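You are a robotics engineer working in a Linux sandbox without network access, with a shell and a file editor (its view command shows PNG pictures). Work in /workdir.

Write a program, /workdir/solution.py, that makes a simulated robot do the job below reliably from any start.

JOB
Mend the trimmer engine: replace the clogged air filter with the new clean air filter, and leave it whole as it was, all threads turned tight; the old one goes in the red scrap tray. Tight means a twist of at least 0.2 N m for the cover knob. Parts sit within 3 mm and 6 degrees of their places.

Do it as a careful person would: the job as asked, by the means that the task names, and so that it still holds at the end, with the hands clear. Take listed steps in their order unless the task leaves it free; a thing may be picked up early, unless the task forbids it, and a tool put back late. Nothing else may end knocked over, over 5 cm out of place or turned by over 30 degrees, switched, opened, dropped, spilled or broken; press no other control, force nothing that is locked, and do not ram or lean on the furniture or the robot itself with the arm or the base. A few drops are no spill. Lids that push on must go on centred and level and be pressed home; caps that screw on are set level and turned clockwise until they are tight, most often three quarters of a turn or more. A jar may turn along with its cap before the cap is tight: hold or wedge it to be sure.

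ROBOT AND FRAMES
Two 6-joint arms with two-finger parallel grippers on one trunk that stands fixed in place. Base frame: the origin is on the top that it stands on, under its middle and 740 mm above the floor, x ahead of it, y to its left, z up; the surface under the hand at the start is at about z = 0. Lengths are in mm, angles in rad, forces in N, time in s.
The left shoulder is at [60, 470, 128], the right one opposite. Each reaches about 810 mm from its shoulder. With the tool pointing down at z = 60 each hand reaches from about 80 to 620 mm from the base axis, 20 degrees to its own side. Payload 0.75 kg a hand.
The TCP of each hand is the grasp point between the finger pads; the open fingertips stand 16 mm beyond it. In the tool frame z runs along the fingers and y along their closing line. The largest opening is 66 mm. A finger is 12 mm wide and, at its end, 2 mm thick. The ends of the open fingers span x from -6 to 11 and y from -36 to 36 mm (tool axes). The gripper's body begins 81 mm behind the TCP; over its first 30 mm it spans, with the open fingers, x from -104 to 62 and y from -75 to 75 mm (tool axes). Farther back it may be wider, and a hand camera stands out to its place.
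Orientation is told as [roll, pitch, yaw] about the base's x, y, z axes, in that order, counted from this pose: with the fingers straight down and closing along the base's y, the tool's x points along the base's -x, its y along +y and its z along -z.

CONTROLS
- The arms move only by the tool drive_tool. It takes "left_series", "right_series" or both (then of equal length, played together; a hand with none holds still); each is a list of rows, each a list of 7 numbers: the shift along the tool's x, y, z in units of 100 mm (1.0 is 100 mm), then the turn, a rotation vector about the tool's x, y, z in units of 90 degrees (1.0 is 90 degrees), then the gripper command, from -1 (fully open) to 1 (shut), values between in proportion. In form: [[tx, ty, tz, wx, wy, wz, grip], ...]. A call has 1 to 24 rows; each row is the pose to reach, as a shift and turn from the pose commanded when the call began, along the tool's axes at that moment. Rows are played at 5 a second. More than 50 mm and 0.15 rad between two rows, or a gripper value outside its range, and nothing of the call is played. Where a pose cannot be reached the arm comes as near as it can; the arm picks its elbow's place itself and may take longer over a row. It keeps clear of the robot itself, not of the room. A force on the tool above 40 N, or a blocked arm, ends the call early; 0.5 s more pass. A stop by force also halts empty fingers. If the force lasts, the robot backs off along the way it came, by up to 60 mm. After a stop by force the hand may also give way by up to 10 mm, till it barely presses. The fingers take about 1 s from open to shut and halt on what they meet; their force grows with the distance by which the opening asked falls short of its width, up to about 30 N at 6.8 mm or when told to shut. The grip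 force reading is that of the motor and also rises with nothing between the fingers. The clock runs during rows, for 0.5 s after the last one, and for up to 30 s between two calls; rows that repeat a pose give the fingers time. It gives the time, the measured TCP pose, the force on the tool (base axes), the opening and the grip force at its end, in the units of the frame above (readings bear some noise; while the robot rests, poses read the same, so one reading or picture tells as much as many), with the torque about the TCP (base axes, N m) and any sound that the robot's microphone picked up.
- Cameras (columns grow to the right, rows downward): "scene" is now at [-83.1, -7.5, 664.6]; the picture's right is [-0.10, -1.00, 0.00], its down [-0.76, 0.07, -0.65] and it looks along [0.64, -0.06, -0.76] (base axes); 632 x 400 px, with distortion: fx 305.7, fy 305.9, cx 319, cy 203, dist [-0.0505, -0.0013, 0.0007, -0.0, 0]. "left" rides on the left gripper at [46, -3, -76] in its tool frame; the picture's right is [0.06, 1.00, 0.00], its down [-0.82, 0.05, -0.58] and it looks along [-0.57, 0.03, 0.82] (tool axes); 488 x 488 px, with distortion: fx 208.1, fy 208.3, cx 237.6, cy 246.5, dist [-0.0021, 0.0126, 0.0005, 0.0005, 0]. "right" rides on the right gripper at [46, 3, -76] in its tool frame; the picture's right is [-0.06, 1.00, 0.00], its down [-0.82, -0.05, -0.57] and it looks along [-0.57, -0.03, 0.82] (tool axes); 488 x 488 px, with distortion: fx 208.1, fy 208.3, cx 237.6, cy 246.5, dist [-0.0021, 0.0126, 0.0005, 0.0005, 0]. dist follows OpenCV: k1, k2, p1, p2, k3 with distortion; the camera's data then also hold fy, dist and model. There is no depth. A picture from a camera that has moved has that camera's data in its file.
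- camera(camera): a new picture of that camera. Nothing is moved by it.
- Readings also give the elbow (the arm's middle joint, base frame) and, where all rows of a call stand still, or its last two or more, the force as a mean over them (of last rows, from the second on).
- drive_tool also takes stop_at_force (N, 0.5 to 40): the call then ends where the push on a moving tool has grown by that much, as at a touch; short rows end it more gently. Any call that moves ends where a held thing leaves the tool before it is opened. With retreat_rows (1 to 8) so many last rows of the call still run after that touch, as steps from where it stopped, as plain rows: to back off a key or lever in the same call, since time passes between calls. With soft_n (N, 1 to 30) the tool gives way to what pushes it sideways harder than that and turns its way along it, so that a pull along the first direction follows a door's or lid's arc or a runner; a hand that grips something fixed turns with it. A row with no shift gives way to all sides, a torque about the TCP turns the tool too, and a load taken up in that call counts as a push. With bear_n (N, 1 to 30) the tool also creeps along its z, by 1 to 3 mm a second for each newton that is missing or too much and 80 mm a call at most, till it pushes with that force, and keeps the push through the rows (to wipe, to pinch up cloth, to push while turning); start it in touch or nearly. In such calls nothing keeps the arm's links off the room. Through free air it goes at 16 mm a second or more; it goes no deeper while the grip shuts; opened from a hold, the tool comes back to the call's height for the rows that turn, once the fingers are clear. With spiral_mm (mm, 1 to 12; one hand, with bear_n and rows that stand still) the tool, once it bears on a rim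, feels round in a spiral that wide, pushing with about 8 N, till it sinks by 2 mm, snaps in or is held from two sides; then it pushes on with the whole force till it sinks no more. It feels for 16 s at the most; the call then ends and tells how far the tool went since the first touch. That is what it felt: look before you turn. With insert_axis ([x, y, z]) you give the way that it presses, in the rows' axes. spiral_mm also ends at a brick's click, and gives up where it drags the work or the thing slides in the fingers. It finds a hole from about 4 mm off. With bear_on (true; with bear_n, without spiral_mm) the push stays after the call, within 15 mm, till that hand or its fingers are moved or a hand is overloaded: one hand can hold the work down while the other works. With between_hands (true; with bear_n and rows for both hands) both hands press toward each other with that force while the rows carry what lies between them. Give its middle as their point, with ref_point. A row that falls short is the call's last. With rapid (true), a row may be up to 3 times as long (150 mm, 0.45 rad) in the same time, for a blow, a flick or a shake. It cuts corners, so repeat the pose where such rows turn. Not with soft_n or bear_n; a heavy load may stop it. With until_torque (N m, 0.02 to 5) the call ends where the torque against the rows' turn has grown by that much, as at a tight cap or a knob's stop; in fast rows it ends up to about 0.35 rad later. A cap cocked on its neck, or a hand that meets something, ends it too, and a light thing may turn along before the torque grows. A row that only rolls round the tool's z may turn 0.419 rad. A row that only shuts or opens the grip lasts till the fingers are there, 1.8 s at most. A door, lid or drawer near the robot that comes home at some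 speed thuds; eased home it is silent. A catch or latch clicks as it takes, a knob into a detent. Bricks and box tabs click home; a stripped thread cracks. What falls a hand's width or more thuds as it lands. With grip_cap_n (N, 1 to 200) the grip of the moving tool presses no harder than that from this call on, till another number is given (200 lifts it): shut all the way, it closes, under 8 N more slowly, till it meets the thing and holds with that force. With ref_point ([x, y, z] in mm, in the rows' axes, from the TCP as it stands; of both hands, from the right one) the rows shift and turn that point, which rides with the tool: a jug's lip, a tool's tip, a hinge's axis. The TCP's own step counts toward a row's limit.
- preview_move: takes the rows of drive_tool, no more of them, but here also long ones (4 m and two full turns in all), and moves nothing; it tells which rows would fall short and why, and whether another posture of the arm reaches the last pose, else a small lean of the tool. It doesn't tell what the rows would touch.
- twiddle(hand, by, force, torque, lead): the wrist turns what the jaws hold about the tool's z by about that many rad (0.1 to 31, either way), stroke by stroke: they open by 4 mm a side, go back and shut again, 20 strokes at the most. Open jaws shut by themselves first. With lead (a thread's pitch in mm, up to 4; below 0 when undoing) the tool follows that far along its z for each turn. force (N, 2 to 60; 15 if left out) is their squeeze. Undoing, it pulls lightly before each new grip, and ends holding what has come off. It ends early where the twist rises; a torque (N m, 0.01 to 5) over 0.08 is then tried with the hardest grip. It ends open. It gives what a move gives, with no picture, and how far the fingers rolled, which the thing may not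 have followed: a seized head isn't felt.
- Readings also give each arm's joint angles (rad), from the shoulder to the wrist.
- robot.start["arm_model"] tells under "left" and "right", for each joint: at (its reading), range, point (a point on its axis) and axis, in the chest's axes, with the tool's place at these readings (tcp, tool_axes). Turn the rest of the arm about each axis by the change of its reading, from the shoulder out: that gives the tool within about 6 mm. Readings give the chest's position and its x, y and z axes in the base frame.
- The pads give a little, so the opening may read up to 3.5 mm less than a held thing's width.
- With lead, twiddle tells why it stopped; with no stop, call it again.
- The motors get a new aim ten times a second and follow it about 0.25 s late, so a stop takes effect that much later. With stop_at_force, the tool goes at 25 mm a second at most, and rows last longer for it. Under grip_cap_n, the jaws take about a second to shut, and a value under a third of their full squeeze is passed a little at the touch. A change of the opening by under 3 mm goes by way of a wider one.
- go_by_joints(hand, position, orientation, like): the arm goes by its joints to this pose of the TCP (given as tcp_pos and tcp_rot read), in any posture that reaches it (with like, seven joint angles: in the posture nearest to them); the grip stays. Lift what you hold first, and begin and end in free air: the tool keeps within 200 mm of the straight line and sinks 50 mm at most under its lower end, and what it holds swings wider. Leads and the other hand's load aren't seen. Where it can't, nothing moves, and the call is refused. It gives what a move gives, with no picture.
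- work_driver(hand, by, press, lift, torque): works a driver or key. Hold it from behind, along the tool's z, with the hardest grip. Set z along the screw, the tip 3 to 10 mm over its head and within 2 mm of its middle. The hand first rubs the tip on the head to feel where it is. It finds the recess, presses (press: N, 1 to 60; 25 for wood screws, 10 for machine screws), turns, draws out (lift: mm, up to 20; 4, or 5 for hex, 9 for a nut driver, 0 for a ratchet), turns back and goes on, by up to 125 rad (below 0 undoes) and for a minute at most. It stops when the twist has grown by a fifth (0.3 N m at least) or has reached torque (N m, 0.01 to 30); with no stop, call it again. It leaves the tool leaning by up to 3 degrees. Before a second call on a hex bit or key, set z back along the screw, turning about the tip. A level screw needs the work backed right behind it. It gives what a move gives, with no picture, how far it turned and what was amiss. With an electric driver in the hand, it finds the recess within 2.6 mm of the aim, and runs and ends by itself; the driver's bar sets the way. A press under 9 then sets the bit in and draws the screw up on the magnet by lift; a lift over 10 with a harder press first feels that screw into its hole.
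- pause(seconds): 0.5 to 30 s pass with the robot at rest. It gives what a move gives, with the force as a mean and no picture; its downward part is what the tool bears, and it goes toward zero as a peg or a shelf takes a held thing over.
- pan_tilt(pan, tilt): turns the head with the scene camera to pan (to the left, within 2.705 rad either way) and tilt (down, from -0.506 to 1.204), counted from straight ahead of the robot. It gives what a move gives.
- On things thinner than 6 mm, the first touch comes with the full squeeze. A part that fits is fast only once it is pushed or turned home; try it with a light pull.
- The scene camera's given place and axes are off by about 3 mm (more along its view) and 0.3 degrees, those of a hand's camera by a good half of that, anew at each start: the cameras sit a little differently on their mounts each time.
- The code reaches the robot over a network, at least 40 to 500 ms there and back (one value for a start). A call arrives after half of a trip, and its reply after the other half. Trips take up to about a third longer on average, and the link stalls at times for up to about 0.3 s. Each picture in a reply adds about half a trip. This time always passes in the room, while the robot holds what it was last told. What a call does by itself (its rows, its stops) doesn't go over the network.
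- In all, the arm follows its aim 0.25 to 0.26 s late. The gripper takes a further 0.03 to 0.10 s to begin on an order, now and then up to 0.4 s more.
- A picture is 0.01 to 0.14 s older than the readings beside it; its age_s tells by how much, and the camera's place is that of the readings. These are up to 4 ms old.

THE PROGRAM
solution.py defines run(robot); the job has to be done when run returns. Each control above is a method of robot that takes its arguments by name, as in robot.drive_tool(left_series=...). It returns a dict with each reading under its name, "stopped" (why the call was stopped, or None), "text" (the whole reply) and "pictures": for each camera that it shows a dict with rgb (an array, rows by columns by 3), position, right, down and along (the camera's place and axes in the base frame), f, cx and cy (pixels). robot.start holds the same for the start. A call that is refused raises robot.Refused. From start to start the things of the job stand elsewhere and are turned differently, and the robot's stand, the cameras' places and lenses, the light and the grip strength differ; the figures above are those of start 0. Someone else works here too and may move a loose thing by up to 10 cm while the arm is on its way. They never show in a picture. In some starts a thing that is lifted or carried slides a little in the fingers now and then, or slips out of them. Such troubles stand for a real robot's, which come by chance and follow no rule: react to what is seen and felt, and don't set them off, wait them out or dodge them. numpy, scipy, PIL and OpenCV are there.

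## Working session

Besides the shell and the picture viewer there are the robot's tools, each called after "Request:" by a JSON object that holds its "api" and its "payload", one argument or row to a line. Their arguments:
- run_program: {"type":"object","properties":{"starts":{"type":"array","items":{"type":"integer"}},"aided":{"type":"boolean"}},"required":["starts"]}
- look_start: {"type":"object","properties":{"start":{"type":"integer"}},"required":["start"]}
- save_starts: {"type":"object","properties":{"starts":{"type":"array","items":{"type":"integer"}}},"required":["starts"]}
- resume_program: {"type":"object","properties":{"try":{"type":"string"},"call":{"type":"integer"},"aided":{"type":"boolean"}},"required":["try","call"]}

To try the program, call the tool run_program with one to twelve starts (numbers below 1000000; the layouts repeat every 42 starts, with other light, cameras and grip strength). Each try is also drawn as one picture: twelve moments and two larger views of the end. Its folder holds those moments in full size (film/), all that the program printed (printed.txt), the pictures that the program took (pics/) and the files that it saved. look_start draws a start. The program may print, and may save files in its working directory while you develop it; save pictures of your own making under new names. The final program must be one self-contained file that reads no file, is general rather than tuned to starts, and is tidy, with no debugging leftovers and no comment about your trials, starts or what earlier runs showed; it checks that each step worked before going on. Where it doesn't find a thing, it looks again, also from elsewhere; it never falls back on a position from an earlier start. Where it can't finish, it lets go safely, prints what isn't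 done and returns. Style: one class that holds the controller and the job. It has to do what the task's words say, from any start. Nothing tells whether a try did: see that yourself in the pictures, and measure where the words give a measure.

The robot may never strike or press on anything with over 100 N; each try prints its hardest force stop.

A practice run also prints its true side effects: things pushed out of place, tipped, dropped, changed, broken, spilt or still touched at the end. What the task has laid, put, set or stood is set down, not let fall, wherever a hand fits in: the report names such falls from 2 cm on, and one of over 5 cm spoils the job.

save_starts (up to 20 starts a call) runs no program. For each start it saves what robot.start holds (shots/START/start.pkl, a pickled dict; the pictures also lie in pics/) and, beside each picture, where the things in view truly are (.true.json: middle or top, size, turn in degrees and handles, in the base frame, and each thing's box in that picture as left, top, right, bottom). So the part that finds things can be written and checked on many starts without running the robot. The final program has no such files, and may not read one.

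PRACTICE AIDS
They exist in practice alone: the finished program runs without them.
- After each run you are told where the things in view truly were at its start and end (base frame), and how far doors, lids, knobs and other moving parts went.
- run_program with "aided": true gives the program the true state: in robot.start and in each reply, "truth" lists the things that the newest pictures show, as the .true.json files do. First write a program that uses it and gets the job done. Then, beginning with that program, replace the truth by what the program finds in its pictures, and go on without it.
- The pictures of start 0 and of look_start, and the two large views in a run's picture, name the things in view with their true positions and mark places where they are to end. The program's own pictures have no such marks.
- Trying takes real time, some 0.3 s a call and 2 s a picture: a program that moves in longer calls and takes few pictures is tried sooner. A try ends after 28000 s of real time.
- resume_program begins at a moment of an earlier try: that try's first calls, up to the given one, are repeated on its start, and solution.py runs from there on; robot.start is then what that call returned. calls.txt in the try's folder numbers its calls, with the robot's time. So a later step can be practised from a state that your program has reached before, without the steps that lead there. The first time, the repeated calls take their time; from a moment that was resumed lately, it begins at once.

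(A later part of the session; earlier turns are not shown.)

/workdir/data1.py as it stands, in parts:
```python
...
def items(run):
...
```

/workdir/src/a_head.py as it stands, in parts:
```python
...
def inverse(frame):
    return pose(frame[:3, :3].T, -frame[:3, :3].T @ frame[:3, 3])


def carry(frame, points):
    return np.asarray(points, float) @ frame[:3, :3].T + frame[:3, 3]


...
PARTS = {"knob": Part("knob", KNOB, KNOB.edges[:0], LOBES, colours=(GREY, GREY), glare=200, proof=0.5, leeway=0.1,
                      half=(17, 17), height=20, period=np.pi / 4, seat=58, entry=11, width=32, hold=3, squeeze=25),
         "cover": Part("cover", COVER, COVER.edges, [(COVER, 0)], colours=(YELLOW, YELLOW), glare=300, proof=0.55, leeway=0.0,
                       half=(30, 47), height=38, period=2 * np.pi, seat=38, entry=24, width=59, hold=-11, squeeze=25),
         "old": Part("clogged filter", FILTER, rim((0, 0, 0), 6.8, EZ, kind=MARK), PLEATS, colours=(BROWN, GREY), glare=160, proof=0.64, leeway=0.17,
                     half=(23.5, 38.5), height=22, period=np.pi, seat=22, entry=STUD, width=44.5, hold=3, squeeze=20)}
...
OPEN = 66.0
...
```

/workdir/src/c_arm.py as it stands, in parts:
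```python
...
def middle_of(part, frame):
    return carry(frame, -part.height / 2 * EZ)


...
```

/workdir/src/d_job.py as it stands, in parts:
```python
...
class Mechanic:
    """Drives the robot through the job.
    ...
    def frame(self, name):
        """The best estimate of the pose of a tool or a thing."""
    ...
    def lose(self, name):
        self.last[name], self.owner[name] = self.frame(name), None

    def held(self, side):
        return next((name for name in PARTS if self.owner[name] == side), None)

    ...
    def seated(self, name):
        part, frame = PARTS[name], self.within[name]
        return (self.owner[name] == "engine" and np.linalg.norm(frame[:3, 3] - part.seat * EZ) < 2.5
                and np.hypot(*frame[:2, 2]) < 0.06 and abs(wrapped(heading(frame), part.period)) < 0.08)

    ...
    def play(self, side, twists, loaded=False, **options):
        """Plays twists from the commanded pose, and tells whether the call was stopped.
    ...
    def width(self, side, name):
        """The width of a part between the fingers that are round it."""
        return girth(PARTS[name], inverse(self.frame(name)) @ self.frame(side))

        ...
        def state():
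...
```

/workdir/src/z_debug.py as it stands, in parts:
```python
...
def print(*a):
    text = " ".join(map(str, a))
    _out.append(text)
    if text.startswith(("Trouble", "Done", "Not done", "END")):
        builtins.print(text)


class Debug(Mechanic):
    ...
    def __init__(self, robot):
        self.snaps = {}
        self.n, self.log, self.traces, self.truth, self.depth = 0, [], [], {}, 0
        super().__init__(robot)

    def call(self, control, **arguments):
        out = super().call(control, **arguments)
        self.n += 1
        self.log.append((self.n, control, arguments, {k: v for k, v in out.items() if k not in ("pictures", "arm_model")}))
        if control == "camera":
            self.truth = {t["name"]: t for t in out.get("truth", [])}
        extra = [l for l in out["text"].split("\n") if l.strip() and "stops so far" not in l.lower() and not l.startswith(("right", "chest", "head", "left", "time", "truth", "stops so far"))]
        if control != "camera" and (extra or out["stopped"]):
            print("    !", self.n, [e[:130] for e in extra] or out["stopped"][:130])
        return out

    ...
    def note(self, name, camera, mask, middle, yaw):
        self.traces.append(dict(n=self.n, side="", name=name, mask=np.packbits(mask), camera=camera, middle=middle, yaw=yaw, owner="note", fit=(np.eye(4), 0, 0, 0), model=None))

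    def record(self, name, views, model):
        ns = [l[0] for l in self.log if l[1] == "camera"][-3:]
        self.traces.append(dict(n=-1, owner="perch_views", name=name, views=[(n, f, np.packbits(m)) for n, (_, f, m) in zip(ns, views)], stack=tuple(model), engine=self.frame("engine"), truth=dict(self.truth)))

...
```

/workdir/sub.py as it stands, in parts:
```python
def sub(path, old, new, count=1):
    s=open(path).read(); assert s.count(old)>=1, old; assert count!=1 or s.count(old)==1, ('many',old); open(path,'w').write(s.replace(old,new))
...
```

```bash
cd /workdir && for f in dd.py f2.py res.py sub.py k1.py ov.py; do echo "## $f"; cat $f; done; ls runs | tail -30; ls runs/$(ls runs | tail -1)
```

```text
## dd.py
# drops of the experiment runs
from ov import *
def drops(pattern='025_*'):
    out=[]
    for d in sorted(glob.glob(f'/workdir/runs/{pattern}')):
        run=d.split('/')[-1]
        try: L=load(run)
        except Exception: continue
        out+=[(run,t) for t in L['traces'] if t.get('owner')=='drop' and t['truth']]
    return out
def crop(run,t,k,half=70,s=2.2):
    v=t['views'][k]; c=pic(run,v['n']); u=project(c,carry(inverse(v['camera']),t['truth']['centre']))
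    if k==len(t['views'])-1: half=half*0.7; s=s/0.7
    im=cv2.getRectSubPix(c['rgb'][...,::-1].copy(),(int(2*half),int(2*half)),tuple(map(float,u)))
    im=(255*(im/255.)**.75).astype(np.uint8)
    return cv2.resize(im,(300,300),interpolation=cv2.INTER_CUBIC)
if __name__=='__main__':
    D=drops(sys.argv[1]); ims=[];lab=[]
    for i in map(int,sys.argv[2:]):
        run,t=D[i]
        for k in range(5): ims.append(crop(run,t,k,70 if t['name']!='knob' else 35)); lab.append(f"{i} {run[9:]} {t['name']} {t['truth']['tilt']}")
    if ims: cv2.imwrite('v/a.png',mont(ims,5,1,lab))
    else:
        for i,(run,t) in enumerate(D): print(i,run[9:],t['name'],t['truth']['tilt'],t['truth']['foot_top_z'],end=' | ')
## f2.py
from dd import *
import time
def views_of(run,t):
    out=[]
    for v in t['views']:
        c=pic(run,v['n']); m=None if v['mask'] is False else np.unpackbits(v['mask']).reshape(488,488)
        f=inverse(v['camera'])@v['engine']
        if m is None:
            f=track(c,Shape(*t['stack']),f,variances(5,5,5,.01,.01,.03)).frame
        out.append((c,f,m))
    return out
if __name__=='__main__':
  D=drops(sys.argv[1]); ims=[];lab=[]
  for i in map(int,sys.argv[2:]):
    run,t=D[i]; part=PARTS[t['name']]; V=views_of(run,t); V=[V[k] for k in (1,2,4)] if len(V)==5 else V
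    tru=carry(inverse(t['engine']),t['truth']['centre']); t0=time.time()
    merit,F=perch_of(part,t['stack'][1],V)
    print(i,run[9:],t['name'],'merit %.2f'%merit,'d',np.linalg.norm(middle_of(part,F)-tru).round(),'tilt',np.degrees(np.arccos(F[2,2])).round(),t['truth']['tilt'],tru.round(),'t',round(time.time()-t0))
    for c,f,m in V:
        s=2; im=draw(c,part.shape,f@F,s,m,cv2.resize(c['rgb'][...,::-1],None,fx=s,fy=s,interpolation=cv2.INTER_CUBIC))
        ims.append(cv2.getRectSubPix(im,(260,240),tuple(map(float,s*project(c,carry(f,tru)))))); lab.append(str(i))
  cv2.imwrite('v/a.png',mont(ims,6,1,lab))
## res.py
# res.py RUN n : writes src/r.py with that snapshot
import sys,pickle,glob,zlib,base64
L=pickle.load(open(glob.glob(f'/workdir/runs/{sys.argv[1]}*/log.pkl')[0],'rb'))
print(list(L['snaps']))
if len(sys.argv)>2: open('/workdir/src/r.py','w').write('\n\nRESUME = %r\n'%base64.b64encode(zlib.compress(L['snaps'][int(sys.argv[2])])))
## sub.py
def sub(path, old, new, count=1):
    s=open(path).read(); assert s.count(old)>=1, old; assert count!=1 or s.count(old)==1, ('many',old); open(path,'w').write(s.replace(old,new))
def span(path, first, after, new):
    s=open(path).read(); assert s.count(first)==1, first; i=s.index(first); j=s.index(after,i+1); open(path,'w').write(s[:i]+new+s[j:])
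A,B,C,D=['/workdir/src/%s.py'%n for n in('a_head','b_vision','c_arm','d_job')]
## k1.py
from dd import *
ims=[];lab=[]
for d in sorted(glob.glob('/workdir/runs/025_*')):
    run=d.split('/')[-1]; L=load(run); cur=None
    for t in L['traces']:
        if t.get('owner')=='drop': cur=t
        if t.get('owner')=='note' and t['name']=='knob' and cur and cur['truth'] and cur['name']=='knob':
            c=pic(run,t['n']); p=carry(inverse(t['camera']),cur['truth']['centre']); u=project(c,p)
            if np.linalg.norm(t['middle']-cur['truth']['centre'])<30:
                im=cv2.getRectSubPix(c['rgb'][...,::-1].copy(),(70,70),tuple(map(float,u)))
                ims.append(cv2.resize((255*(im/255.)**.75).astype(np.uint8),(245,245),interpolation=cv2.INTER_CUBIC)); lab.append(f"{run[9:]} n{t['n']} {cur['truth']['tilt']}")
print(len(ims)); cv2.imwrite('v/a.png',mont(ims[:24],6,1,lab[:24]))
## ov.py
# ov.py RUN n[:crop] ... : overlays of traces
import sys,pickle,json,glob
exec(''.join(open(f'/workdir/src/{n}.py').read() for n in('a_head','b_vision','c_arm')))
from mont import mont
np.set_printoptions(precision=2,suppress=True,linewidth=200)
import functools
@functools.lru_cache(8)
def load(run):
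    return pickle.load(open(glob.glob(f'/workdir/runs/{run}/log.pkl')[0],'rb'))
def pic(run,n):
    cams=[l[0] for l in load(run)['log'] if l[1]=='camera']
    f=sorted([f for f in glob.glob(f'/workdir/runs/{run}/pics/*.png') if '/000_' not in f],key=lambda f:int(f.split('/')[-1].split('_')[0]))[cams.index(n)-len(cams)]; j=json.load(open(f[:-4]+'.json'))
    j=j.get('camera',j); j['rgb']=cv2.imread(f)[...,::-1].copy(); return j
def mask_of(t): return np.unpackbits(t['mask']).reshape(488,488)
def model_of(t): return Shape(*t['model']) if t['model'] else TRAY if t['name']=='tray' else PARTS[t['name']].shape
def draw(c,model,T,s,mask,im):
    k,X,uv,n=sight(c,model,T,mask)
    if len(k)==0: return im
    off,g=steps_across(c['rgb'].astype(np.float32),k,uv,n,3); good=((np.abs(off)<1)&(g>6)).any(1)
    for p,o in zip(uv,good): cv2.circle(im,tuple(((p+.5)*s*8-4).astype(int)),int(8*1.3),(0,200,0) if o else (255,0,255),-1,cv2.LINE_AA,3)
    return im
def overlay(run,L,n,s=1.0,crop=None):
    c=pic(run,n); im=cv2.resize(c['rgb'][...,::-1],None,fx=s,fy=s,interpolation=cv2.INTER_CUBIC)
    for t in L['traces']:
        if t['n']==n: draw(c,model_of(t),t['fit'][0],s,mask_of(t),im)
    if crop: im=im[int(crop[1]*s):int(crop[3]*s),int(crop[0]*s):int(crop[2]*s)]
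    return im
if __name__=='__main__':
    run,s,cols=sys.argv[1],float(sys.argv[2]),int(sys.argv[3]); L=load(run); a=sys.argv[4:]; crop=None
    if ',' in a[0]: crop=list(map(int,a.pop(0).split(',')))
    cv2.imwrite('/workdir/v/a.png',mont([overlay(run,L,int(n),s,crop) for n in a],cols,1,a))
024_start87
024_start89
024_start9
024_start91
024_start92
024_start95
025_start105
025_start107
025_start108
025_start110
025_start113
025_start114
025_start116
025_start118
025_start121
025_start122
025_start125
025_start126
026_start200
026_start201
026_start202
026_start203
026_start204
026_start205
026_start206
026_start207
026_start208
026_start209
026_start210
026_start211
calls.txt
film
film.png
pics
printed.txt
solution.py
```

```bash
cd /workdir && cat > src/x3.py <<'EOF'


# Practice only: lets parts go at random moments of a carry.
TAGS = dict(knob="cover knob", cover="filter cover", old="clogged air filter", new="clean air filter")
CHANCE = 0.75


def _lift(self, side, name):
    self.__dict__.setdefault("dice", np.random.default_rng(int(abs(self.robot.start["left_tcp_pos"][0] * 1000 + self.state[18] * 77))))
    done = self.__dict__.setdefault("dropped", set())
    phase = name, self.owner[name] == "engine" or name == "old", self.seated("new")
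    self.fuse = None
    if phase not in done and self.dice.random() < CHANCE:
        self.fuse = int(self.dice.integers(8, 30) if self.owner[name] == "engine" else self.dice.integers(10, 44))
    done.add(phase)
    return _old_lift(self, side, name)


def _play(self, side, twists, loaded=False, **options):
    name = self.held(side)
    if name and self.opening[side] == 0 and getattr(self, "fuse", None) is not None:
        if self.fuse >= len(twists):
            self.fuse -= len(twists)
        else:
            k, self.fuse = self.fuse, None
            grips = [1.0] * k + 3 * [max(-1, 1 - 2 * (self.width(side, name) + 8) / OPEN)]
            rows = [[float(v) for v in (*t[:3] / 100, *t[3:] / (np.pi / 2), g)] for t, g in zip(list(twists) + 3 * [twists[-1]], grips)]
            self.call("drive_tool", **{side + "_series": rows[:24]})
            self.slack[side] = np.zeros(6)
            self.lose(name)
            self.fallen = name
            raise RuntimeError(f"the {name} was let go at {carry(inverse(self.frame('engine')), self.last[name][:3, 3]).round()}")
    return Mechanic.play(self, side, twists, loaded, **options)


def _search(self, name):
    n0, t0, found = self.n, self.readings["time"], False
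    try:
        _old_search(self, name)
        found = True
    except RuntimeError:
        self.quit = True
        raise
    finally:
        truth = self.truths.get(TAGS[name])
        if truth and truth[0] > n0 and name in self.last:
            truth = truth[1]
            engine = inverse(self.frame("engine"))
            est = found and (self.owner[name], np.linalg.norm(middle_of(PARTS[name], self.frame(name)) - truth["centre"]).round(), np.degrees(np.arccos(self.frame(name)[2, 2].clip(-1, 1))).round())
            print("Done search", name, f"n{n0}-{self.n}", f"{self.readings['time'] - t0:.0f}s", "true", carry(engine, truth["centre"]).round(), truth["tilt"], "est", *(est or ["NONE"]))


def _steps(self):
    steps = Mechanic.steps(self)
    return [] if getattr(self, "quit", 0) or (steps and steps[0][0] == "tighten the knob") else steps


_old_lift, _old_search = Debug.lift_off, Debug.search
Debug.lift_off, Debug.play, Debug.search, Debug.steps = _lift, _play, _search, _steps
EOF
python3 - <<'EOF'
from sub import *
Z='/workdir/src/z_debug.py'
sub(Z,'''            self.truth = {t["name"]: t for t in out.get("truth", [])}
''','''            self.truth = {t["name"]: t for t in out.get("truth", [])}
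            self.truths.update({k: (self.n, t) for k, t in self.truth.items()})
''')
sub(Z,'''        self.snaps = {}
''','''        self.snaps, self.truths = {}, {}
''')
sub(Z,'''middle=middle, yaw=yaw, owner="note"''','''middle=middle, yaw=yaw, truths=dict(self.truths), owner="note"''')
sub(Z,'''engine=self.frame("engine"), truth=dict(self.truth)))''','''engine=self.frame("engine"), truths=dict(self.truths)))''')
EOF
./build.sh src/x3.py; python3 mock.py 3 2>&1 | tail -5
```

```text
2114 solution.py
Done: the clean filter is in and the knob is tight.
3 l 0.00 5.3 kL>430,290 cL>490,210 oL0.20>110,-150(3s) oR>311,-262 nL>246,96 cL>246,96 kL>246,96 t231 47 (32, 'right', 'old', array([ 110., -150.,   38.]))
```

Request:
{"api": "run_program", "payload": {
  "starts": [130,131,132,133,134,135,136,137,138,139,140,141],
  "aided": true
}}

```text
start 130: the program ran to its end; ended at 162 s after 103 calls; force stops 0; side effects: none; picture: runs/027_start130/film.png
truly, at the start (base frame, mm): trimmer engine middle [323.0, 33.0, 99.0], turned -116.0 degrees; clean air filter middle [354.0, 305.0, 15.0], turned -148.0 degrees; filter cover middle [348.0, 80.0, 157.0], turned -116.0 degrees; cover knob middle [348.0, 80.0, 186.0], turned -116.0 degrees; scrap tray top [340.0, -250.0, 4.0], turned -110.0 degrees; blue spares tray middle [355.0, 319.0, 6.0], turned -104.0 degrees; engine leaflet middle [563.0, -339.0, 133.0], turned -88.0 degrees; red scrap tray middle [340.0, -250.0, 6.0], turned -110.0 degrees
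truly, at the end (base frame, mm): trimmer engine middle [323.0, 33.0, 99.0], turned -116.0 degrees; clean air filter middle [354.0, 305.0, 15.0], turned -148.0 degrees; filter cover middle [348.0, 80.0, 157.0], turned -116.0 degrees; cover knob middle [576.0, 406.0, 16.0], turned -33.0 degrees; scrap tray top [340.0, -250.0, 4.0], turned -110.0 degrees; blue spares tray middle [355.0, 319.0, 6.0], turned -104.0 degrees; red scrap tray middle [340.0, -250.0, 6.0], turned -110.0 degrees; engine leaflet middle [563.0, -339.0, 133.0], turned -88.0 degrees; blue t-shirt middle [396.0, 696.0, 2.0], its own corners (two of the hem, then the upper outer ends) [[229.0, 465.0, 2.0], [562.0, 465.0, 2.0], [648.0, 811.0, 3.0], [144.0, 811.0, 3.0]], the middle of its top edge [396.0, 899.0, 2.0], 100% lying open
Trouble when trying to lay the knob aside: the knob was let go at [-247.   42.  -84.]
Done search knob n80-84 6s true [-389.   64. -122.] 90 est NONE
Trouble when trying to find the knob: axis 2 is out of bounds for array of dimension 2
Done search knob n86-88 1s true [-389.   64. -122.] 90 est NONE
Trouble when trying to find the knob: axis 2 is out of bounds for array of dimension 2
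Done search knob n90-92 1s true [-390.   63. -121.] 90 est NONE
Trouble when trying to find the knob: axis 2 is out of bounds for array of dimension 2
Done search knob n94-96 1s true [-390.   63. -121.] 90 est NONE
Trouble when trying to find the knob: axis 2 is out of bounds for array of dimension 2
Done search knob n98-100 1s true [-390.   63. -121.] 90 est NONE
Trouble when trying to find the knob: axis 2 is out of bounds for array of dimension 2
Not done: find the knob; lay the knob aside; lay the cover aside; put the clogged filter in the red tray; fit the clean filter; fit the cover; start the knob on its thread; tighten the knob; check the red tray
END t 161.6 calls 103 cpu 16

start 131: the program ran to its end; ended at 178 s after 111 calls; force stops 0; side effects: none; picture: runs/027_start131/film.png
truly, at the start (base frame, mm): trimmer engine middle [207.0, 21.0, 99.0], turned -58.0 degrees; clean air filter middle [375.0, 326.0, 15.0], turned -46.0 degrees; filter cover middle [180.0, 67.0, 157.0], turned -58.0 degrees; cover knob middle [180.0, 67.0, 186.0], turned -58.0 degrees; scrap tray top [324.0, -268.0, 4.0], turned -68.0 degrees; blue spares tray middle [394.0, 334.0, 6.0], turned -93.0 degrees; engine leaflet middle [547.0, -302.0, 133.0], turned -91.0 degrees; red scrap tray middle [324.0, -268.0, 6.0], turned -68.0 degrees
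truly, at the end (base frame, mm): trimmer engine middle [207.0, 22.0, 99.0], turned -58.0 degrees; clean air filter middle [375.0, 326.0, 15.0], turned -46.0 degrees; filter cover middle [180.0, 67.0, 157.0], turned -58.0 degrees; cover knob middle [303.0, 132.0, 10.0], turned 115.0 degrees; scrap tray top [324.0, -268.0, 4.0], turned -68.0 degrees; blue spares tray middle [394.0, 334.0, 6.0], turned -93.0 degrees; red scrap tray middle [324.0, -268.0, 6.0], turned -68.0 degrees; engine leaflet middle [547.0, -302.0, 133.0], turned -91.0 degrees; blue t-shirt middle [396.0, 696.0, 2.0], its own corners (two of the hem, then the upper outer ends) [[229.0, 465.0, 2.0], [562.0, 465.0, 2.0], [648.0, 811.0, 3.0], [144.0, 811.0, 3.0]], the middle of its top edge [396.0, 899.0, 2.0], 100% lying open
Trouble when trying to lay the knob aside: the knob was let go at [ 26.  90. 141.]
Done search knob n78-84 8s true [  15.  134. -128.] 180 est NONE
Trouble when trying to find the knob: axis 2 is out of bounds for array of dimension 2
Done search knob n86-90 4s true [  15.  133. -128.] 180 est NONE
Trouble when trying to find the knob: axis 2 is out of bounds for array of dimension 2
Done search knob n92-96 4s true [  14.  134. -128.] 180 est NONE
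Trouble when trying to find the knob: axis 2 is out of bounds for array of dimension 2
Done search knob n98-102 4s true [  15.  133. -128.] 180 est NONE
Trouble when trying to find the knob: axis 2 is out of bounds for array of dimension 2
Done search knob n104-108 5s true [  15.  133. -128.] 180 est NONE
Trouble when trying to find the knob: axis 2 is out of bounds for array of dimension 2
Not done: find the knob; lay the knob aside; lay the cover aside; put the clogged filter in the red tray; fit the clean filter; fit the cover; start the knob on its thread; tighten the knob; check the red tray
END t 178.4 calls 111 cpu 21

start 132: the program ran to its end; ended at 185 s after 104 calls; force stops 0; side effects: none; picture: runs/027_start132/film.png
truly, at the start (base frame, mm): trimmer engine middle [241.0, -30.0, 99.0], turned -97.0 degrees; clean air filter middle [386.0, 321.0, 15.0], turned -95.0 degrees; filter cover middle [249.0, 22.0, 157.0], turned -97.0 degrees; cover knob middle [249.0, 22.0, 186.0], turned -97.0 degrees; scrap tray top [279.0, -265.0, 4.0], turned -78.0 degrees; engine leaflet middle [519.0, -203.0, 133.0], turned -90.0 degrees; red scrap tray middle [279.0, -265.0, 6.0], turned -78.0 degrees; blue spares tray middle [386.0, 321.0, 6.0], turned -95.0 degrees
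truly, at the end (base frame, mm): trimmer engine middle [242.0, -29.0, 99.0], turned -96.0 degrees; clean air filter middle [386.0, 322.0, 15.0], turned -95.0 degrees; filter cover middle [249.0, 23.0, 157.0], turned -96.0 degrees; cover knob middle [387.0, 226.0, 10.0], turned -83.0 degrees; scrap tray top [279.0, -265.0, 4.0], turned -78.0 degrees; red scrap tray middle [279.0, -265.0, 6.0], turned -78.0 degrees; blue spares tray middle [386.0, 322.0, 6.0], turned -95.0 degrees; engine leaflet middle [519.0, -203.0, 133.0], turned -90.0 degrees; blue t-shirt middle [396.0, 696.0, 2.0], its own corners (two of the hem, then the upper outer ends) [[229.0, 465.0, 2.0], [562.0, 465.0, 2.0], [648.0, 811.0, 3.0], [143.0, 811.0, 3.0]], the middle of its top edge [396.0, 899.0, 2.0], 100% lying open
Trouble when trying to lay the knob aside: the knob was let go at [-59.  77. 134.]
Done search knob n73-77 7s true [-213.  109. -128.] 0 est NONE
Trouble when trying to find the knob: axis 2 is out of bounds for array of dimension 2
Done search knob n79-83 4s true [-214.  108. -128.] 0 est NONE
Trouble when trying to find the knob: axis 2 is out of bounds for array of dimension 2
Done search knob n85-89 4s true [-214.  108. -128.] 0 est NONE
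Trouble when trying to find the knob: axis 2 is out of bounds for array of dimension 2
Done search knob n91-95 4s true [-214.  108. -128.] 0 est NONE
Trouble when trying to find the knob: axis 2 is out of bounds for array of dimension 2
Done search knob n97-101 4s true [-214.  108. -128.] 0 est NONE
Trouble when trying to find the knob: axis 2 is out of bounds for array of dimension 2
Not done: find the knob; lay the knob aside; lay the cover aside; put the clogged filter in the red tray; fit the clean filter; fit the cover; start the knob on its thread; tighten the knob; check the red tray
END t 184.5 calls 104 cpu 20

start 133: the program ran to its end; ended at 186 s after 105 calls; force stops 0; side effects: none; picture: runs/027_start133/film.png
truly, at the start (base frame, mm): trimmer engine middle [256.0, 10.0, 99.0], turned -131.0 degrees; clean air filter middle [352.0, 304.0, 15.0], turned 47.0 degrees; filter cover middle [293.0, 48.0, 157.0], turned -131.0 degrees; cover knob middle [293.0, 48.0, 186.0], turned -131.0 degrees; scrap tray top [248.0, -259.0, 4.0], turned -98.0 degrees; red scrap tray middle [248.0, -259.0, 6.0], turned -98.0 degrees; blue spares tray middle [376.0, 289.0, 6.0], turned -102.0 degrees; engine leaflet middle [530.0, -239.0, 133.0], turned -87.0 degrees
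truly, at the end (base frame, mm): trimmer engine middle [256.0, 10.0, 99.0], turned -131.0 degrees; clean air filter middle [352.0, 305.0, 15.0], turned 49.0 degrees; filter cover middle [293.0, 49.0, 157.0], turned -131.0 degrees; cover knob middle [219.0, 326.0, 10.0], turned 50.0 degrees; scrap tray top [248.0, -259.0, 4.0], turned -98.0 degrees; red scrap tray middle [248.0, -259.0, 6.0], turned -98.0 degrees; blue spares tray middle [376.0, 289.0, 6.0], turned -102.0 degrees; engine leaflet middle [530.0, -239.0, 133.0], turned -87.0 degrees; blue t-shirt middle [396.0, 696.0, 2.0], its own corners (two of the hem, then the upper outer ends) [[229.0, 465.0, 2.0], [562.0, 465.0, 2.0], [648.0, 811.0, 3.0], [144.0, 811.0, 3.0]], the middle of its top edge [396.0, 899.0, 2.0], 100% lying open
Trouble when trying to lay the knob aside: the knob was let go at [-235.   28.  129.]
Done search knob n72-78 8s true [-158. -240. -128.] 0 est NONE
Trouble when trying to find the knob: axis 2 is out of bounds for array of dimension 2
Done search knob n80-84 6s true [-158. -240. -128.] 0 est NONE
Trouble when trying to find the knob: axis 2 is out of bounds for array of dimension 2
Done search knob n86-90 6s true [-158. -241. -128.] 0 est NONE
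Trouble when trying to find the knob: axis 2 is out of bounds for array of dimension 2
Done search knob n92-96 6s true [-158. -241. -128.] 0 est NONE
Trouble when trying to find the knob: axis 2 is out of bounds for array of dimension 2
Done search knob n98-102 6s true [-158. -241. -128.] 0 est NONE
Trouble when trying to find the knob: axis 2 is out of bounds for array of dimension 2
Not done: find the knob; lay the knob aside; lay the cover aside; put the clogged filter in the red tray; fit the clean filter; fit the cover; start the knob on its thread; tighten the knob; check the red tray
END t 185.9 calls 105 cpu 19

start 134: the program ran to its end; ended at 209 s after 115 calls; force stops 0; side effects: none; picture: runs/027_start134/film.png
truly, at the start (base frame, mm): trimmer engine middle [251.0, 36.0, 99.0], turned -50.0 degrees; clean air filter middle [210.0, 244.0, 11.0], turned 85.0 degrees; filter cover middle [218.0, 77.0, 157.0], turned -50.0 degrees; cover knob middle [218.0, 77.0, 186.0], turned -50.0 degrees; scrap tray top [283.0, -227.0, 4.0], turned -76.0 degrees; blue spares tray middle [406.0, 382.0, 6.0], turned -100.0 degrees; red scrap tray middle [283.0, -227.0, 6.0], turned -76.0 degrees; engine leaflet middle [548.0, -241.0, 133.0], turned -99.0 degrees
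truly, at the end (base frame, mm): trimmer engine middle [251.0, 36.0, 99.0], turned -50.0 degrees; clean air filter middle [210.0, 244.0, 11.0], turned 85.0 degrees; filter cover middle [218.0, 77.0, 157.0], turned -50.0 degrees; cover knob middle [387.0, 85.0, 10.0], turned 29.0 degrees; scrap tray top [283.0, -227.0, 4.0], turned -76.0 degrees; blue spares tray middle [406.0, 382.0, 6.0], turned -100.0 degrees; red scrap tray middle [283.0, -227.0, 6.0], turned -76.0 degrees; engine leaflet middle [548.0, -241.0, 133.0], turned -99.0 degrees
Trouble when trying to lay the knob aside: the knob was let go at [  5. 228. 136.]
Done search knob n84-88 7s true [ 107.  127. -128.] 180 est NONE
Trouble when trying to find the knob: axis 2 is out of bounds for array of dimension 2
Done search knob n90-94 6s true [ 106.  127. -128.] 180 est NONE
Trouble when trying to find the knob: axis 2 is out of bounds for array of dimension 2
Done search knob n96-100 6s true [ 106.  127. -128.] 180 est NONE
Trouble when trying to find the knob: axis 2 is out of bounds for array of dimension 2
Done search knob n102-106 6s true [ 106.  127. -128.] 180 est NONE
Trouble when trying to find the knob: axis 2 is out of bounds for array of dimension 2
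Done search knob n108-112 7s true [ 106.  127. -128.] 180 est NONE
Trouble when trying to find the knob: axis 2 is out of bounds for array of dimension 2
Not done: find the knob; lay the knob aside; lay the cover aside; put the clogged filter in the red tray; fit the clean filter; fit the cover; start the knob on its thread; tighten the knob; check the red tray
END t 208.5 calls 115 cpu 22

start 135: the program ran to its end; ended at 209 s after 116 calls; force stops 0; side effects: none; picture: runs/027_start135/film.png
truly, at the start (base frame, mm): trimmer engine middle [217.0, 38.0, 99.0], turned -64.0 degrees; clean air filter middle [324.0, 217.0, 11.0], turned 94.0 degrees; filter cover middle [195.0, 86.0, 157.0], turned -64.0 degrees; cover knob middle [195.0, 86.0, 186.0], turned -64.0 degrees; scrap tray top [200.0, -215.0, 4.0], turned -111.0 degrees; blue spares tray middle [259.0, 389.0, 6.0], turned -95.0 degrees; engine leaflet middle [494.0, -273.0, 133.0], turned -92.0 degrees; red scrap tray middle [200.0, -215.0, 6.0], turned -111.0 degrees
truly, at the end (base frame, mm): trimmer engine middle [216.0, 39.0, 99.0], turned -64.0 degrees; clean air filter middle [324.0, 217.0, 11.0], turned 94.0 degrees; filter cover middle [195.0, 87.0, 157.0], turned -64.0 degrees; cover knob middle [299.0, 563.0, 14.0], turned 87.0 degrees; scrap tray top [200.0, -215.0, 4.0], turned -111.0 degrees; blue spares tray middle [259.0, 389.0, 6.0], turned -95.0 degrees; engine leaflet middle [494.0, -273.0, 133.0], turned -92.0 degrees; red scrap tray middle [200.0, -215.0, 6.0], turned -111.0 degrees
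Trouble when trying to lay the knob aside: the knob was let go at [-76. 302.  83.]
Done search knob n85-89 8s true [-379.  304. -124.] 180 est NONE
Trouble when trying to find the knob: axis 2 is out of bounds for array of dimension 2
Done search knob n91-95 8s true [-379.  304. -124.] 180 est NONE
Trouble when trying to find the knob: axis 2 is out of bounds for array of dimension 2
Done search knob n97-101 8s true [-377.  306. -124.] 180 est NONE
Trouble when trying to find the knob: axis 2 is out of bounds for array of dimension 2
Done search knob n103-107 8s true [-377.  306. -124.] 180 est NONE
Trouble when trying to find the knob: axis 2 is out of bounds for array of dimension 2
Done search knob n109-113 8s true [-377.  306. -124.] 180 est NONE
Trouble when trying to find the knob: axis 2 is out of bounds for array of dimension 2
Not done: find the knob; lay the knob aside; lay the cover aside; put the clogged filter in the red tray; fit the clean filter; fit the cover; start the knob on its thread; tighten the knob; check the red tray
END t 208.7 calls 116 cpu 21

start 136: the program ran to its end; ended at 199 s after 103 calls; force stops 0; side effects: none; picture: runs/027_start136/film.png
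truly, at the start (base frame, mm): trimmer engine middle [238.0, 57.0, 99.0], turned -94.0 degrees; clean air filter middle [288.0, 294.0, 15.0], turned -151.0 degrees; filter cover middle [244.0, 109.0, 157.0], turned -94.0 degrees; cover knob middle [244.0, 109.0, 186.0], turned -94.0 degrees; scrap tray top [269.0, -266.0, 4.0], turned -74.0 degrees; blue spares tray middle [299.0, 316.0, 6.0], turned -56.0 degrees; red scrap tray middle [269.0, -266.0, 6.0], turned -74.0 degrees; engine leaflet middle [541.0, -248.0, 133.0], turned -89.0 degrees
truly, at the end (base frame, mm): trimmer engine middle [242.0, 61.0, 99.0], turned -91.0 degrees; clean air filter middle [288.0, 294.0, 15.0], turned -151.0 degrees; filter cover middle [245.0, 114.0, 157.0], turned -91.0 degrees; cover knob middle [410.0, -33.0, 10.0], turned 67.0 degrees; scrap tray top [269.0, -266.0, 4.0], turned -74.0 degrees; blue spares tray middle [299.0, 316.0, 6.0], turned -56.0 degrees; red scrap tray middle [269.0, -266.0, 6.0], turned -74.0 degrees; engine leaflet middle [541.0, -248.0, 133.0], turned -89.0 degrees; blue t-shirt middle [396.0, 696.0, 2.0], its own corners (two of the hem, then the upper outer ends) [[229.0, 465.0, 2.0], [562.0, 465.0, 2.0], [648.0, 811.0, 3.0], [144.0, 811.0, 3.0]], the middle of its top edge [396.0, 899.0, 2.0], 100% lying open
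Trouble when trying to lay the knob aside: the knob was let go at [-85. 148. 137.]
Done search knob n70-76 9s true [ 148.  169. -128.] 0 est NONE
Trouble when trying to find the knob: axis 2 is out of bounds for array of dimension 2
Done search knob n78-82 6s true [ 148.  169. -128.] 0 est NONE
Trouble when trying to find the knob: axis 2 is out of bounds for array of dimension 2
Done search knob n84-88 6s true [ 147.  169. -128.] 0 est NONE
Trouble when trying to find the knob: axis 2 is out of bounds for array of dimension 2
Done search knob n90-94 6s true [ 147.  169. -128.] 0 est NONE
Trouble when trying to find the knob: axis 2 is out of bounds for array of dimension 2
Done search knob n96-100 6s true [ 147.  169. -128.] 0 est NONE
Trouble when trying to find the knob: axis 2 is out of bounds for array of dimension 2
Not done: find the knob; lay the knob aside; lay the cover aside; put the clogged filter in the red tray; fit the clean filter; fit the cover; start the knob on its thread; tighten the knob; check the red tray
END t 198.8 calls 103 cpu 20

start 137: the program ran to its end; ended at 180 s after 107 calls; force stops 0; side effects: none; picture: runs/027_start137/film.png
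truly, at the start (base frame, mm): trimmer engine middle [227.0, 85.0, 99.0], turned -63.0 degrees; clean air filter middle [279.0, 371.0, 15.0], turned 18.0 degrees; filter cover middle [204.0, 134.0, 157.0], turned -63.0 degrees; cover knob middle [204.0, 134.0, 186.0], turned -63.0 degrees; scrap tray top [331.0, -236.0, 4.0], turned -122.0 degrees; blue spares tray middle [244.0, 387.0, 6.0], turned -90.0 degrees; red scrap tray middle [331.0, -236.0, 6.0], turned -122.0 degrees
truly, at the end (base frame, mm): trimmer engine middle [226.0, 86.0, 99.0], turned -63.0 degrees; clean air filter middle [279.0, 371.0, 15.0], turned 18.0 degrees; filter cover middle [204.0, 134.0, 157.0], turned -63.0 degrees; cover knob middle [382.0, 66.0, 10.0], turned -35.0 degrees; scrap tray top [331.0, -236.0, 4.0], turned -122.0 degrees; blue spares tray middle [244.0, 387.0, 6.0], turned -90.0 degrees; red scrap tray middle [331.0, -236.0, 6.0], turned -122.0 degrees; engine leaflet middle [572.0, -188.0, 133.0], turned -88.0 degrees
Trouble when trying to lay the knob aside: the knob was let go at [  2. 174. 140.]
Done search knob n74-80 8s true [ 141.  130. -128.] 180 est NONE
Trouble when trying to find the knob: axis 2 is out of bounds for array of dimension 2
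Done search knob n82-86 5s true [ 140.  130. -128.] 180 est NONE
Trouble when trying to find the knob: axis 2 is out of bounds for array of dimension 2
Done search knob n88-92 6s true [ 140.  130. -128.] 180 est NONE
Trouble when trying to find the knob: axis 2 is out of bounds for array of dimension 2
Done search knob n94-98 6s true [ 140.  130. -128.] 180 est NONE
Trouble when trying to find the knob: axis 2 is out of bounds for array of dimension 2
Done search knob n100-104 6s true [ 140.  130. -127.] 180 est NONE
Trouble when trying to find the knob: axis 2 is out of bounds for array of dimension 2
Not done: find the knob; lay the knob aside; lay the cover aside; put the clogged filter in the red tray; fit the clean filter; fit the cover; start the knob on its thread; tighten the knob; check the red tray
END t 179.9 calls 107 cpu 20

start 138: the program ran to its end; ended at 184 s after 100 calls; force stops 0; side effects: none; picture: runs/027_start138/film.png
truly, at the start (base frame, mm): trimmer engine middle [333.0, 101.0, 99.0], turned -38.0 degrees; clean air filter middle [306.0, 302.0, 15.0], turned -84.0 degrees; filter cover middle [292.0, 135.0, 157.0], turned -38.0 degrees; cover knob middle [292.0, 135.0, 186.0], turned -38.0 degrees; scrap tray top [213.0, -195.0, 4.0], turned -71.0 degrees; blue spares tray middle [333.0, 353.0, 6.0], turned -84.0 degrees; engine leaflet middle [502.0, -273.0, 133.0], turned -85.0 degrees; red scrap tray middle [213.0, -195.0, 6.0], turned -71.0 degrees
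truly, at the end (base frame, mm): trimmer engine middle [331.0, 103.0, 99.0], turned -39.0 degrees; clean air filter middle [306.0, 302.0, 15.0], turned -84.0 degrees; filter cover middle [291.0, 137.0, 157.0], turned -39.0 degrees; cover knob middle [448.0, 237.0, 10.0], turned 136.0 degrees; scrap tray top [213.0, -195.0, 4.0], turned -71.0 degrees; blue spares tray middle [333.0, 353.0, 6.0], turned -84.0 degrees; engine leaflet middle [502.0, -273.0, 133.0], turned -85.0 degrees; red scrap tray middle [213.0, -195.0, 6.0], turned -71.0 degrees; blue t-shirt middle [346.0, 746.0, 2.0], its own corners (two of the hem, then the upper outer ends) [[179.0, 515.0, 2.0], [512.0, 515.0, 2.0], [598.0, 861.0, 3.0], [94.0, 861.0, 3.0]], the middle of its top edge [346.0, 949.0, 2.0], 100% lying open
Trouble when trying to lay the knob aside: the knob was let go at [ 66. 224. 140.]
Done search knob n69-73 7s true [  63.  175. -128.] 0 est NONE
Trouble when trying to find the knob: axis 2 is out of bounds for array of dimension 2
Done search knob n75-79 6s true [  63.  175. -128.] 0 est NONE
Trouble when trying to find the knob: axis 2 is out of bounds for array of dimension 2
Done search knob n81-85 6s true [  62.  175. -128.] 0 est NONE
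Trouble when trying to find the knob: axis 2 is out of bounds for array of dimension 2
Done search knob n87-91 6s true [  62.  175. -128.] 0 est NONE
Trouble when trying to find the knob: axis 2 is out of bounds for array of dimension 2
Done search knob n93-97 6s true [  62.  175. -128.] 0 est NONE
Trouble when trying to find the knob: axis 2 is out of bounds for array of dimension 2
Not done: find the knob; lay the knob aside; lay the cover aside; put the clogged filter in the red tray; fit the clean filter; fit the cover; start the knob on its thread; tighten the knob; check the red tray
END t 184.1 calls 100 cpu 19

start 139: the program ran to its end; ended at 190 s after 105 calls; force stops 0; side effects: none; picture: runs/027_start139/film.png
truly, at the start (base frame, mm): trimmer engine middle [307.0, 38.0, 99.0], turned -157.0 degrees; clean air filter middle [319.0, 258.0, 15.0], turned 115.0 degrees; filter cover middle [356.0, 57.0, 157.0], turned -157.0 degrees; cover knob middle [356.0, 57.0, 186.0], turned -157.0 degrees; scrap tray top [287.0, -257.0, 4.0], turned -103.0 degrees; blue spares tray middle [297.0, 274.0, 6.0], turned -118.0 degrees; engine leaflet middle [540.0, -335.0, 133.0], turned -85.0 degrees; red scrap tray middle [287.0, -257.0, 6.0], turned -103.0 degrees
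truly, at the end (base frame, mm): trimmer engine middle [307.0, 38.0, 99.0], turned -157.0 degrees; clean air filter middle [319.0, 258.0, 15.0], turned 115.0 degrees; filter cover middle [356.0, 57.0, 157.0], turned -157.0 degrees; cover knob middle [347.0, 177.0, 16.0], turned 109.0 degrees; scrap tray top [287.0, -257.0, 4.0], turned -103.0 degrees; blue spares tray middle [297.0, 274.0, 6.0], turned -118.0 degrees; red scrap tray middle [287.0, -257.0, 6.0], turned -103.0 degrees; engine leaflet middle [540.0, -335.0, 133.0], turned -85.0 degrees; blue t-shirt middle [396.0, 696.0, 2.0], its own corners (two of the hem, then the upper outer ends) [[229.0, 465.0, 2.0], [562.0, 465.0, 2.0], [648.0, 811.0, 3.0], [144.0, 811.0, 3.0]], the middle of its top edge [396.0, 899.0, 2.0], 100% lying open
Trouble when trying to lay the knob aside: the knob was let go at [-183. -177.  139.]
Done search knob n74-78 6s true [ -42. -114. -122.] 152 est NONE
Trouble when trying to find the knob: axis 2 is out of bounds for array of dimension 2
Done search knob n80-84 6s true [ -42. -114. -122.] 152 est NONE
Trouble when trying to find the knob: axis 2 is out of bounds for array of dimension 2
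Done search knob n86-90 6s true [ -42. -114. -122.] 152 est NONE
Trouble when trying to find the knob: axis 2 is out of bounds for array of dimension 2
Done search knob n92-96 6s true [ -42. -114. -122.] 152 est NONE
Trouble when trying to find the knob: axis 2 is out of bounds for array of dimension 2
Done search knob n98-102 6s true [ -42. -114. -122.] 152 est NONE
Trouble when trying to find the knob: axis 2 is out of bounds for array of dimension 2
Not done: find the knob; lay the knob aside; lay the cover aside; put the clogged filter in the red tray; fit the clean filter; fit the cover; start the knob on its thread; tighten the knob; check the red tray
END t 189.8 calls 105 cpu 20

start 140: the program ran to its end; ended at 505 s after 296 calls; force stops 0; side effects: none; picture: runs/027_start140/film.png
truly, at the start (base frame, mm): trimmer engine middle [157.0, 5.0, 99.0], turned -93.0 degrees; clean air filter middle [318.0, 88.0, 11.0], turned 52.0 degrees; filter cover middle [162.0, 58.0, 157.0], turned -93.0 degrees; cover knob middle [162.0, 58.0, 186.0], turned -93.0 degrees; scrap tray top [205.0, -291.0, 4.0], turned -72.0 degrees; blue spares tray middle [330.0, 244.0, 6.0], turned -79.0 degrees; red scrap tray middle [205.0, -291.0, 6.0], turned -72.0 degrees; engine leaflet middle [512.0, -353.0, 133.0], turned -96.0 degrees
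truly, at the end (base frame, mm): trimmer engine middle [157.0, 5.0, 99.0], turned -93.0 degrees; filter cover middle [162.0, 57.0, 157.0], turned -94.0 degrees; cover knob middle [405.0, 83.0, 10.0], turned 14.0 degrees; clogged air filter middle [203.0, -297.0, 15.0], turned 63.0 degrees; scrap tray top [205.0, -291.0, 4.0], turned -72.0 degrees; red scrap tray middle [205.0, -291.0, 6.0], turned -72.0 degrees; engine leaflet middle [512.0, -353.0, 133.0], turned -96.0 degrees; blue spares tray middle [330.0, 244.0, 6.0], turned -79.0 degrees; blue t-shirt middle [346.0, 646.0, 2.0], its own corners (two of the hem, then the upper outer ends) [[179.0, 415.0, 2.0], [512.0, 415.0, 2.0], [598.0, 761.0, 3.0], [93.0, 761.0, 3.0]], the middle of its top edge [346.0, 849.0, 2.0], 100% lying open
Trouble when trying to put the clogged filter in the red tray: the clogged filter isn't where it was
Done search old n118-126 22s true [  58.  272. -127.] 0 est table 11.0 0.0
Trouble when trying to put the clogged filter in the red tray: the clogged filter has left the fingers
Done search old n145-153 21s true [  70.  269. -127.] 0 est table 8.0 0.0
Trouble when trying to fit the clean filter: the clean filter has left the fingers
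Done search new n193-199 10s true [ -30.  154. -127.] 0 est table 9.0 0.0
Trouble when trying to fit the cover: the cover was let go at [ 1. -1. 84.]
Done search cover n245-247 3s true [ 5. -6. 19.] 0 est engine 8.0 0.0
Trouble when trying to start the knob on its thread: the knob was let go at [-244.  288.   80.]
Done search knob n265-269 8s true [ -33.  235. -128.] 0 est NONE
Trouble when trying to find the knob: axis 2 is out of bounds for array of dimension 2
Done search knob n271-275 8s true [ -33.  235. -128.] 0 est NONE
Trouble when trying to find the knob: axis 2 is out of bounds for array of dimension 2
Done search knob n277-281 8s true [ -33.  235. -128.] 0 est NONE
Trouble when trying to find the knob: axis 2 is out of bounds for array of dimension 2
Done search knob n283-287 8s true [ -33.  235. -128.] 0 est NONE
Trouble when trying to find the knob: axis 2 is out of bounds for array of dimension 2
Done search knob n289-293 8s true [ -33.  235. -128.] 0 est NONE
Trouble when trying to find the knob: axis 2 is out of bounds for array of dimension 2
Not done: find the knob; start the knob on its thread; tighten the knob; check the red tray
END t 505.4 calls 296 cpu 70

start 141: the program ran to its end; ended at 176 s after 102 calls; force stops 0; side effects: none; picture: runs/027_start141/film.png
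truly, at the start (base frame, mm): trimmer engine middle [293.0, 14.0, 99.0], turned -77.0 degrees; clean air filter middle [236.0, 206.0, 11.0], turned -67.0 degrees; filter cover middle [283.0, 66.0, 157.0], turned -77.0 degrees; cover knob middle [283.0, 66.0, 186.0], turned -77.0 degrees; scrap tray top [326.0, -236.0, 4.0], turned -115.0 degrees; red scrap tray middle [326.0, -236.0, 6.0], turned -115.0 degrees; blue spares tray middle [269.0, 329.0, 6.0], turned -65.0 degrees; engine leaflet middle [567.0, -322.0, 133.0], turned -90.0 degrees
truly, at the end (base frame, mm): trimmer engine middle [293.0, 14.0, 99.0], turned -77.0 degrees; clean air filter middle [236.0, 206.0, 11.0], turned -67.0 degrees; filter cover middle [283.0, 66.0, 157.0], turned -77.0 degrees; cover knob middle [420.0, 298.0, 10.0], turned 54.0 degrees; scrap tray top [326.0, -236.0, 4.0], turned -115.0 degrees; blue spares tray middle [269.0, 329.0, 6.0], turned -65.0 degrees; red scrap tray middle [326.0, -236.0, 6.0], turned -115.0 degrees; engine leaflet middle [567.0, -322.0, 133.0], turned -90.0 degrees; blue t-shirt middle [396.0, 696.0, 2.0], its own corners (two of the hem, then the upper outer ends) [[229.0, 465.0, 2.0], [562.0, 465.0, 2.0], [648.0, 811.0, 3.0], [143.0, 811.0, 3.0]], the middle of its top edge [396.0, 899.0, 2.0], 100% lying open
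Trouble when trying to lay the knob aside: the knob was let go at [-195.  183.   27.]
Done search knob n71-75 6s true [-204.  175. -128.] 0 est NONE
Trouble when trying to find the knob: axis 2 is out of bounds for array of dimension 2
Done search knob n77-81 7s true [-205.  175. -128.] 0 est NONE
Trouble when trying to find the knob: axis 2 is out of bounds for array of dimension 2
Done search knob n83-87 7s true [-205.  175. -128.] 0 est NONE
Trouble when trying to find the knob: axis 2 is out of bounds for array of dimension 2
Done search knob n89-93 6s true [-205.  175. -128.] 0 est NONE
Trouble when trying to find the knob: axis 2 is out of bounds for array of dimension 2
Done search knob n95-99 6s true [-206.  175. -128.] 0 est NONE
Trouble when trying to find the knob: axis 2 is out of bounds for array of dimension 2
Not done: find the knob; lay the knob aside; lay the cover aside; put the clogged filter in the red tray; fit the clean filter; fit the cover; start the knob on its thread; tighten the knob; check the red tray
END t 176.2 calls 102 cpu 18
```

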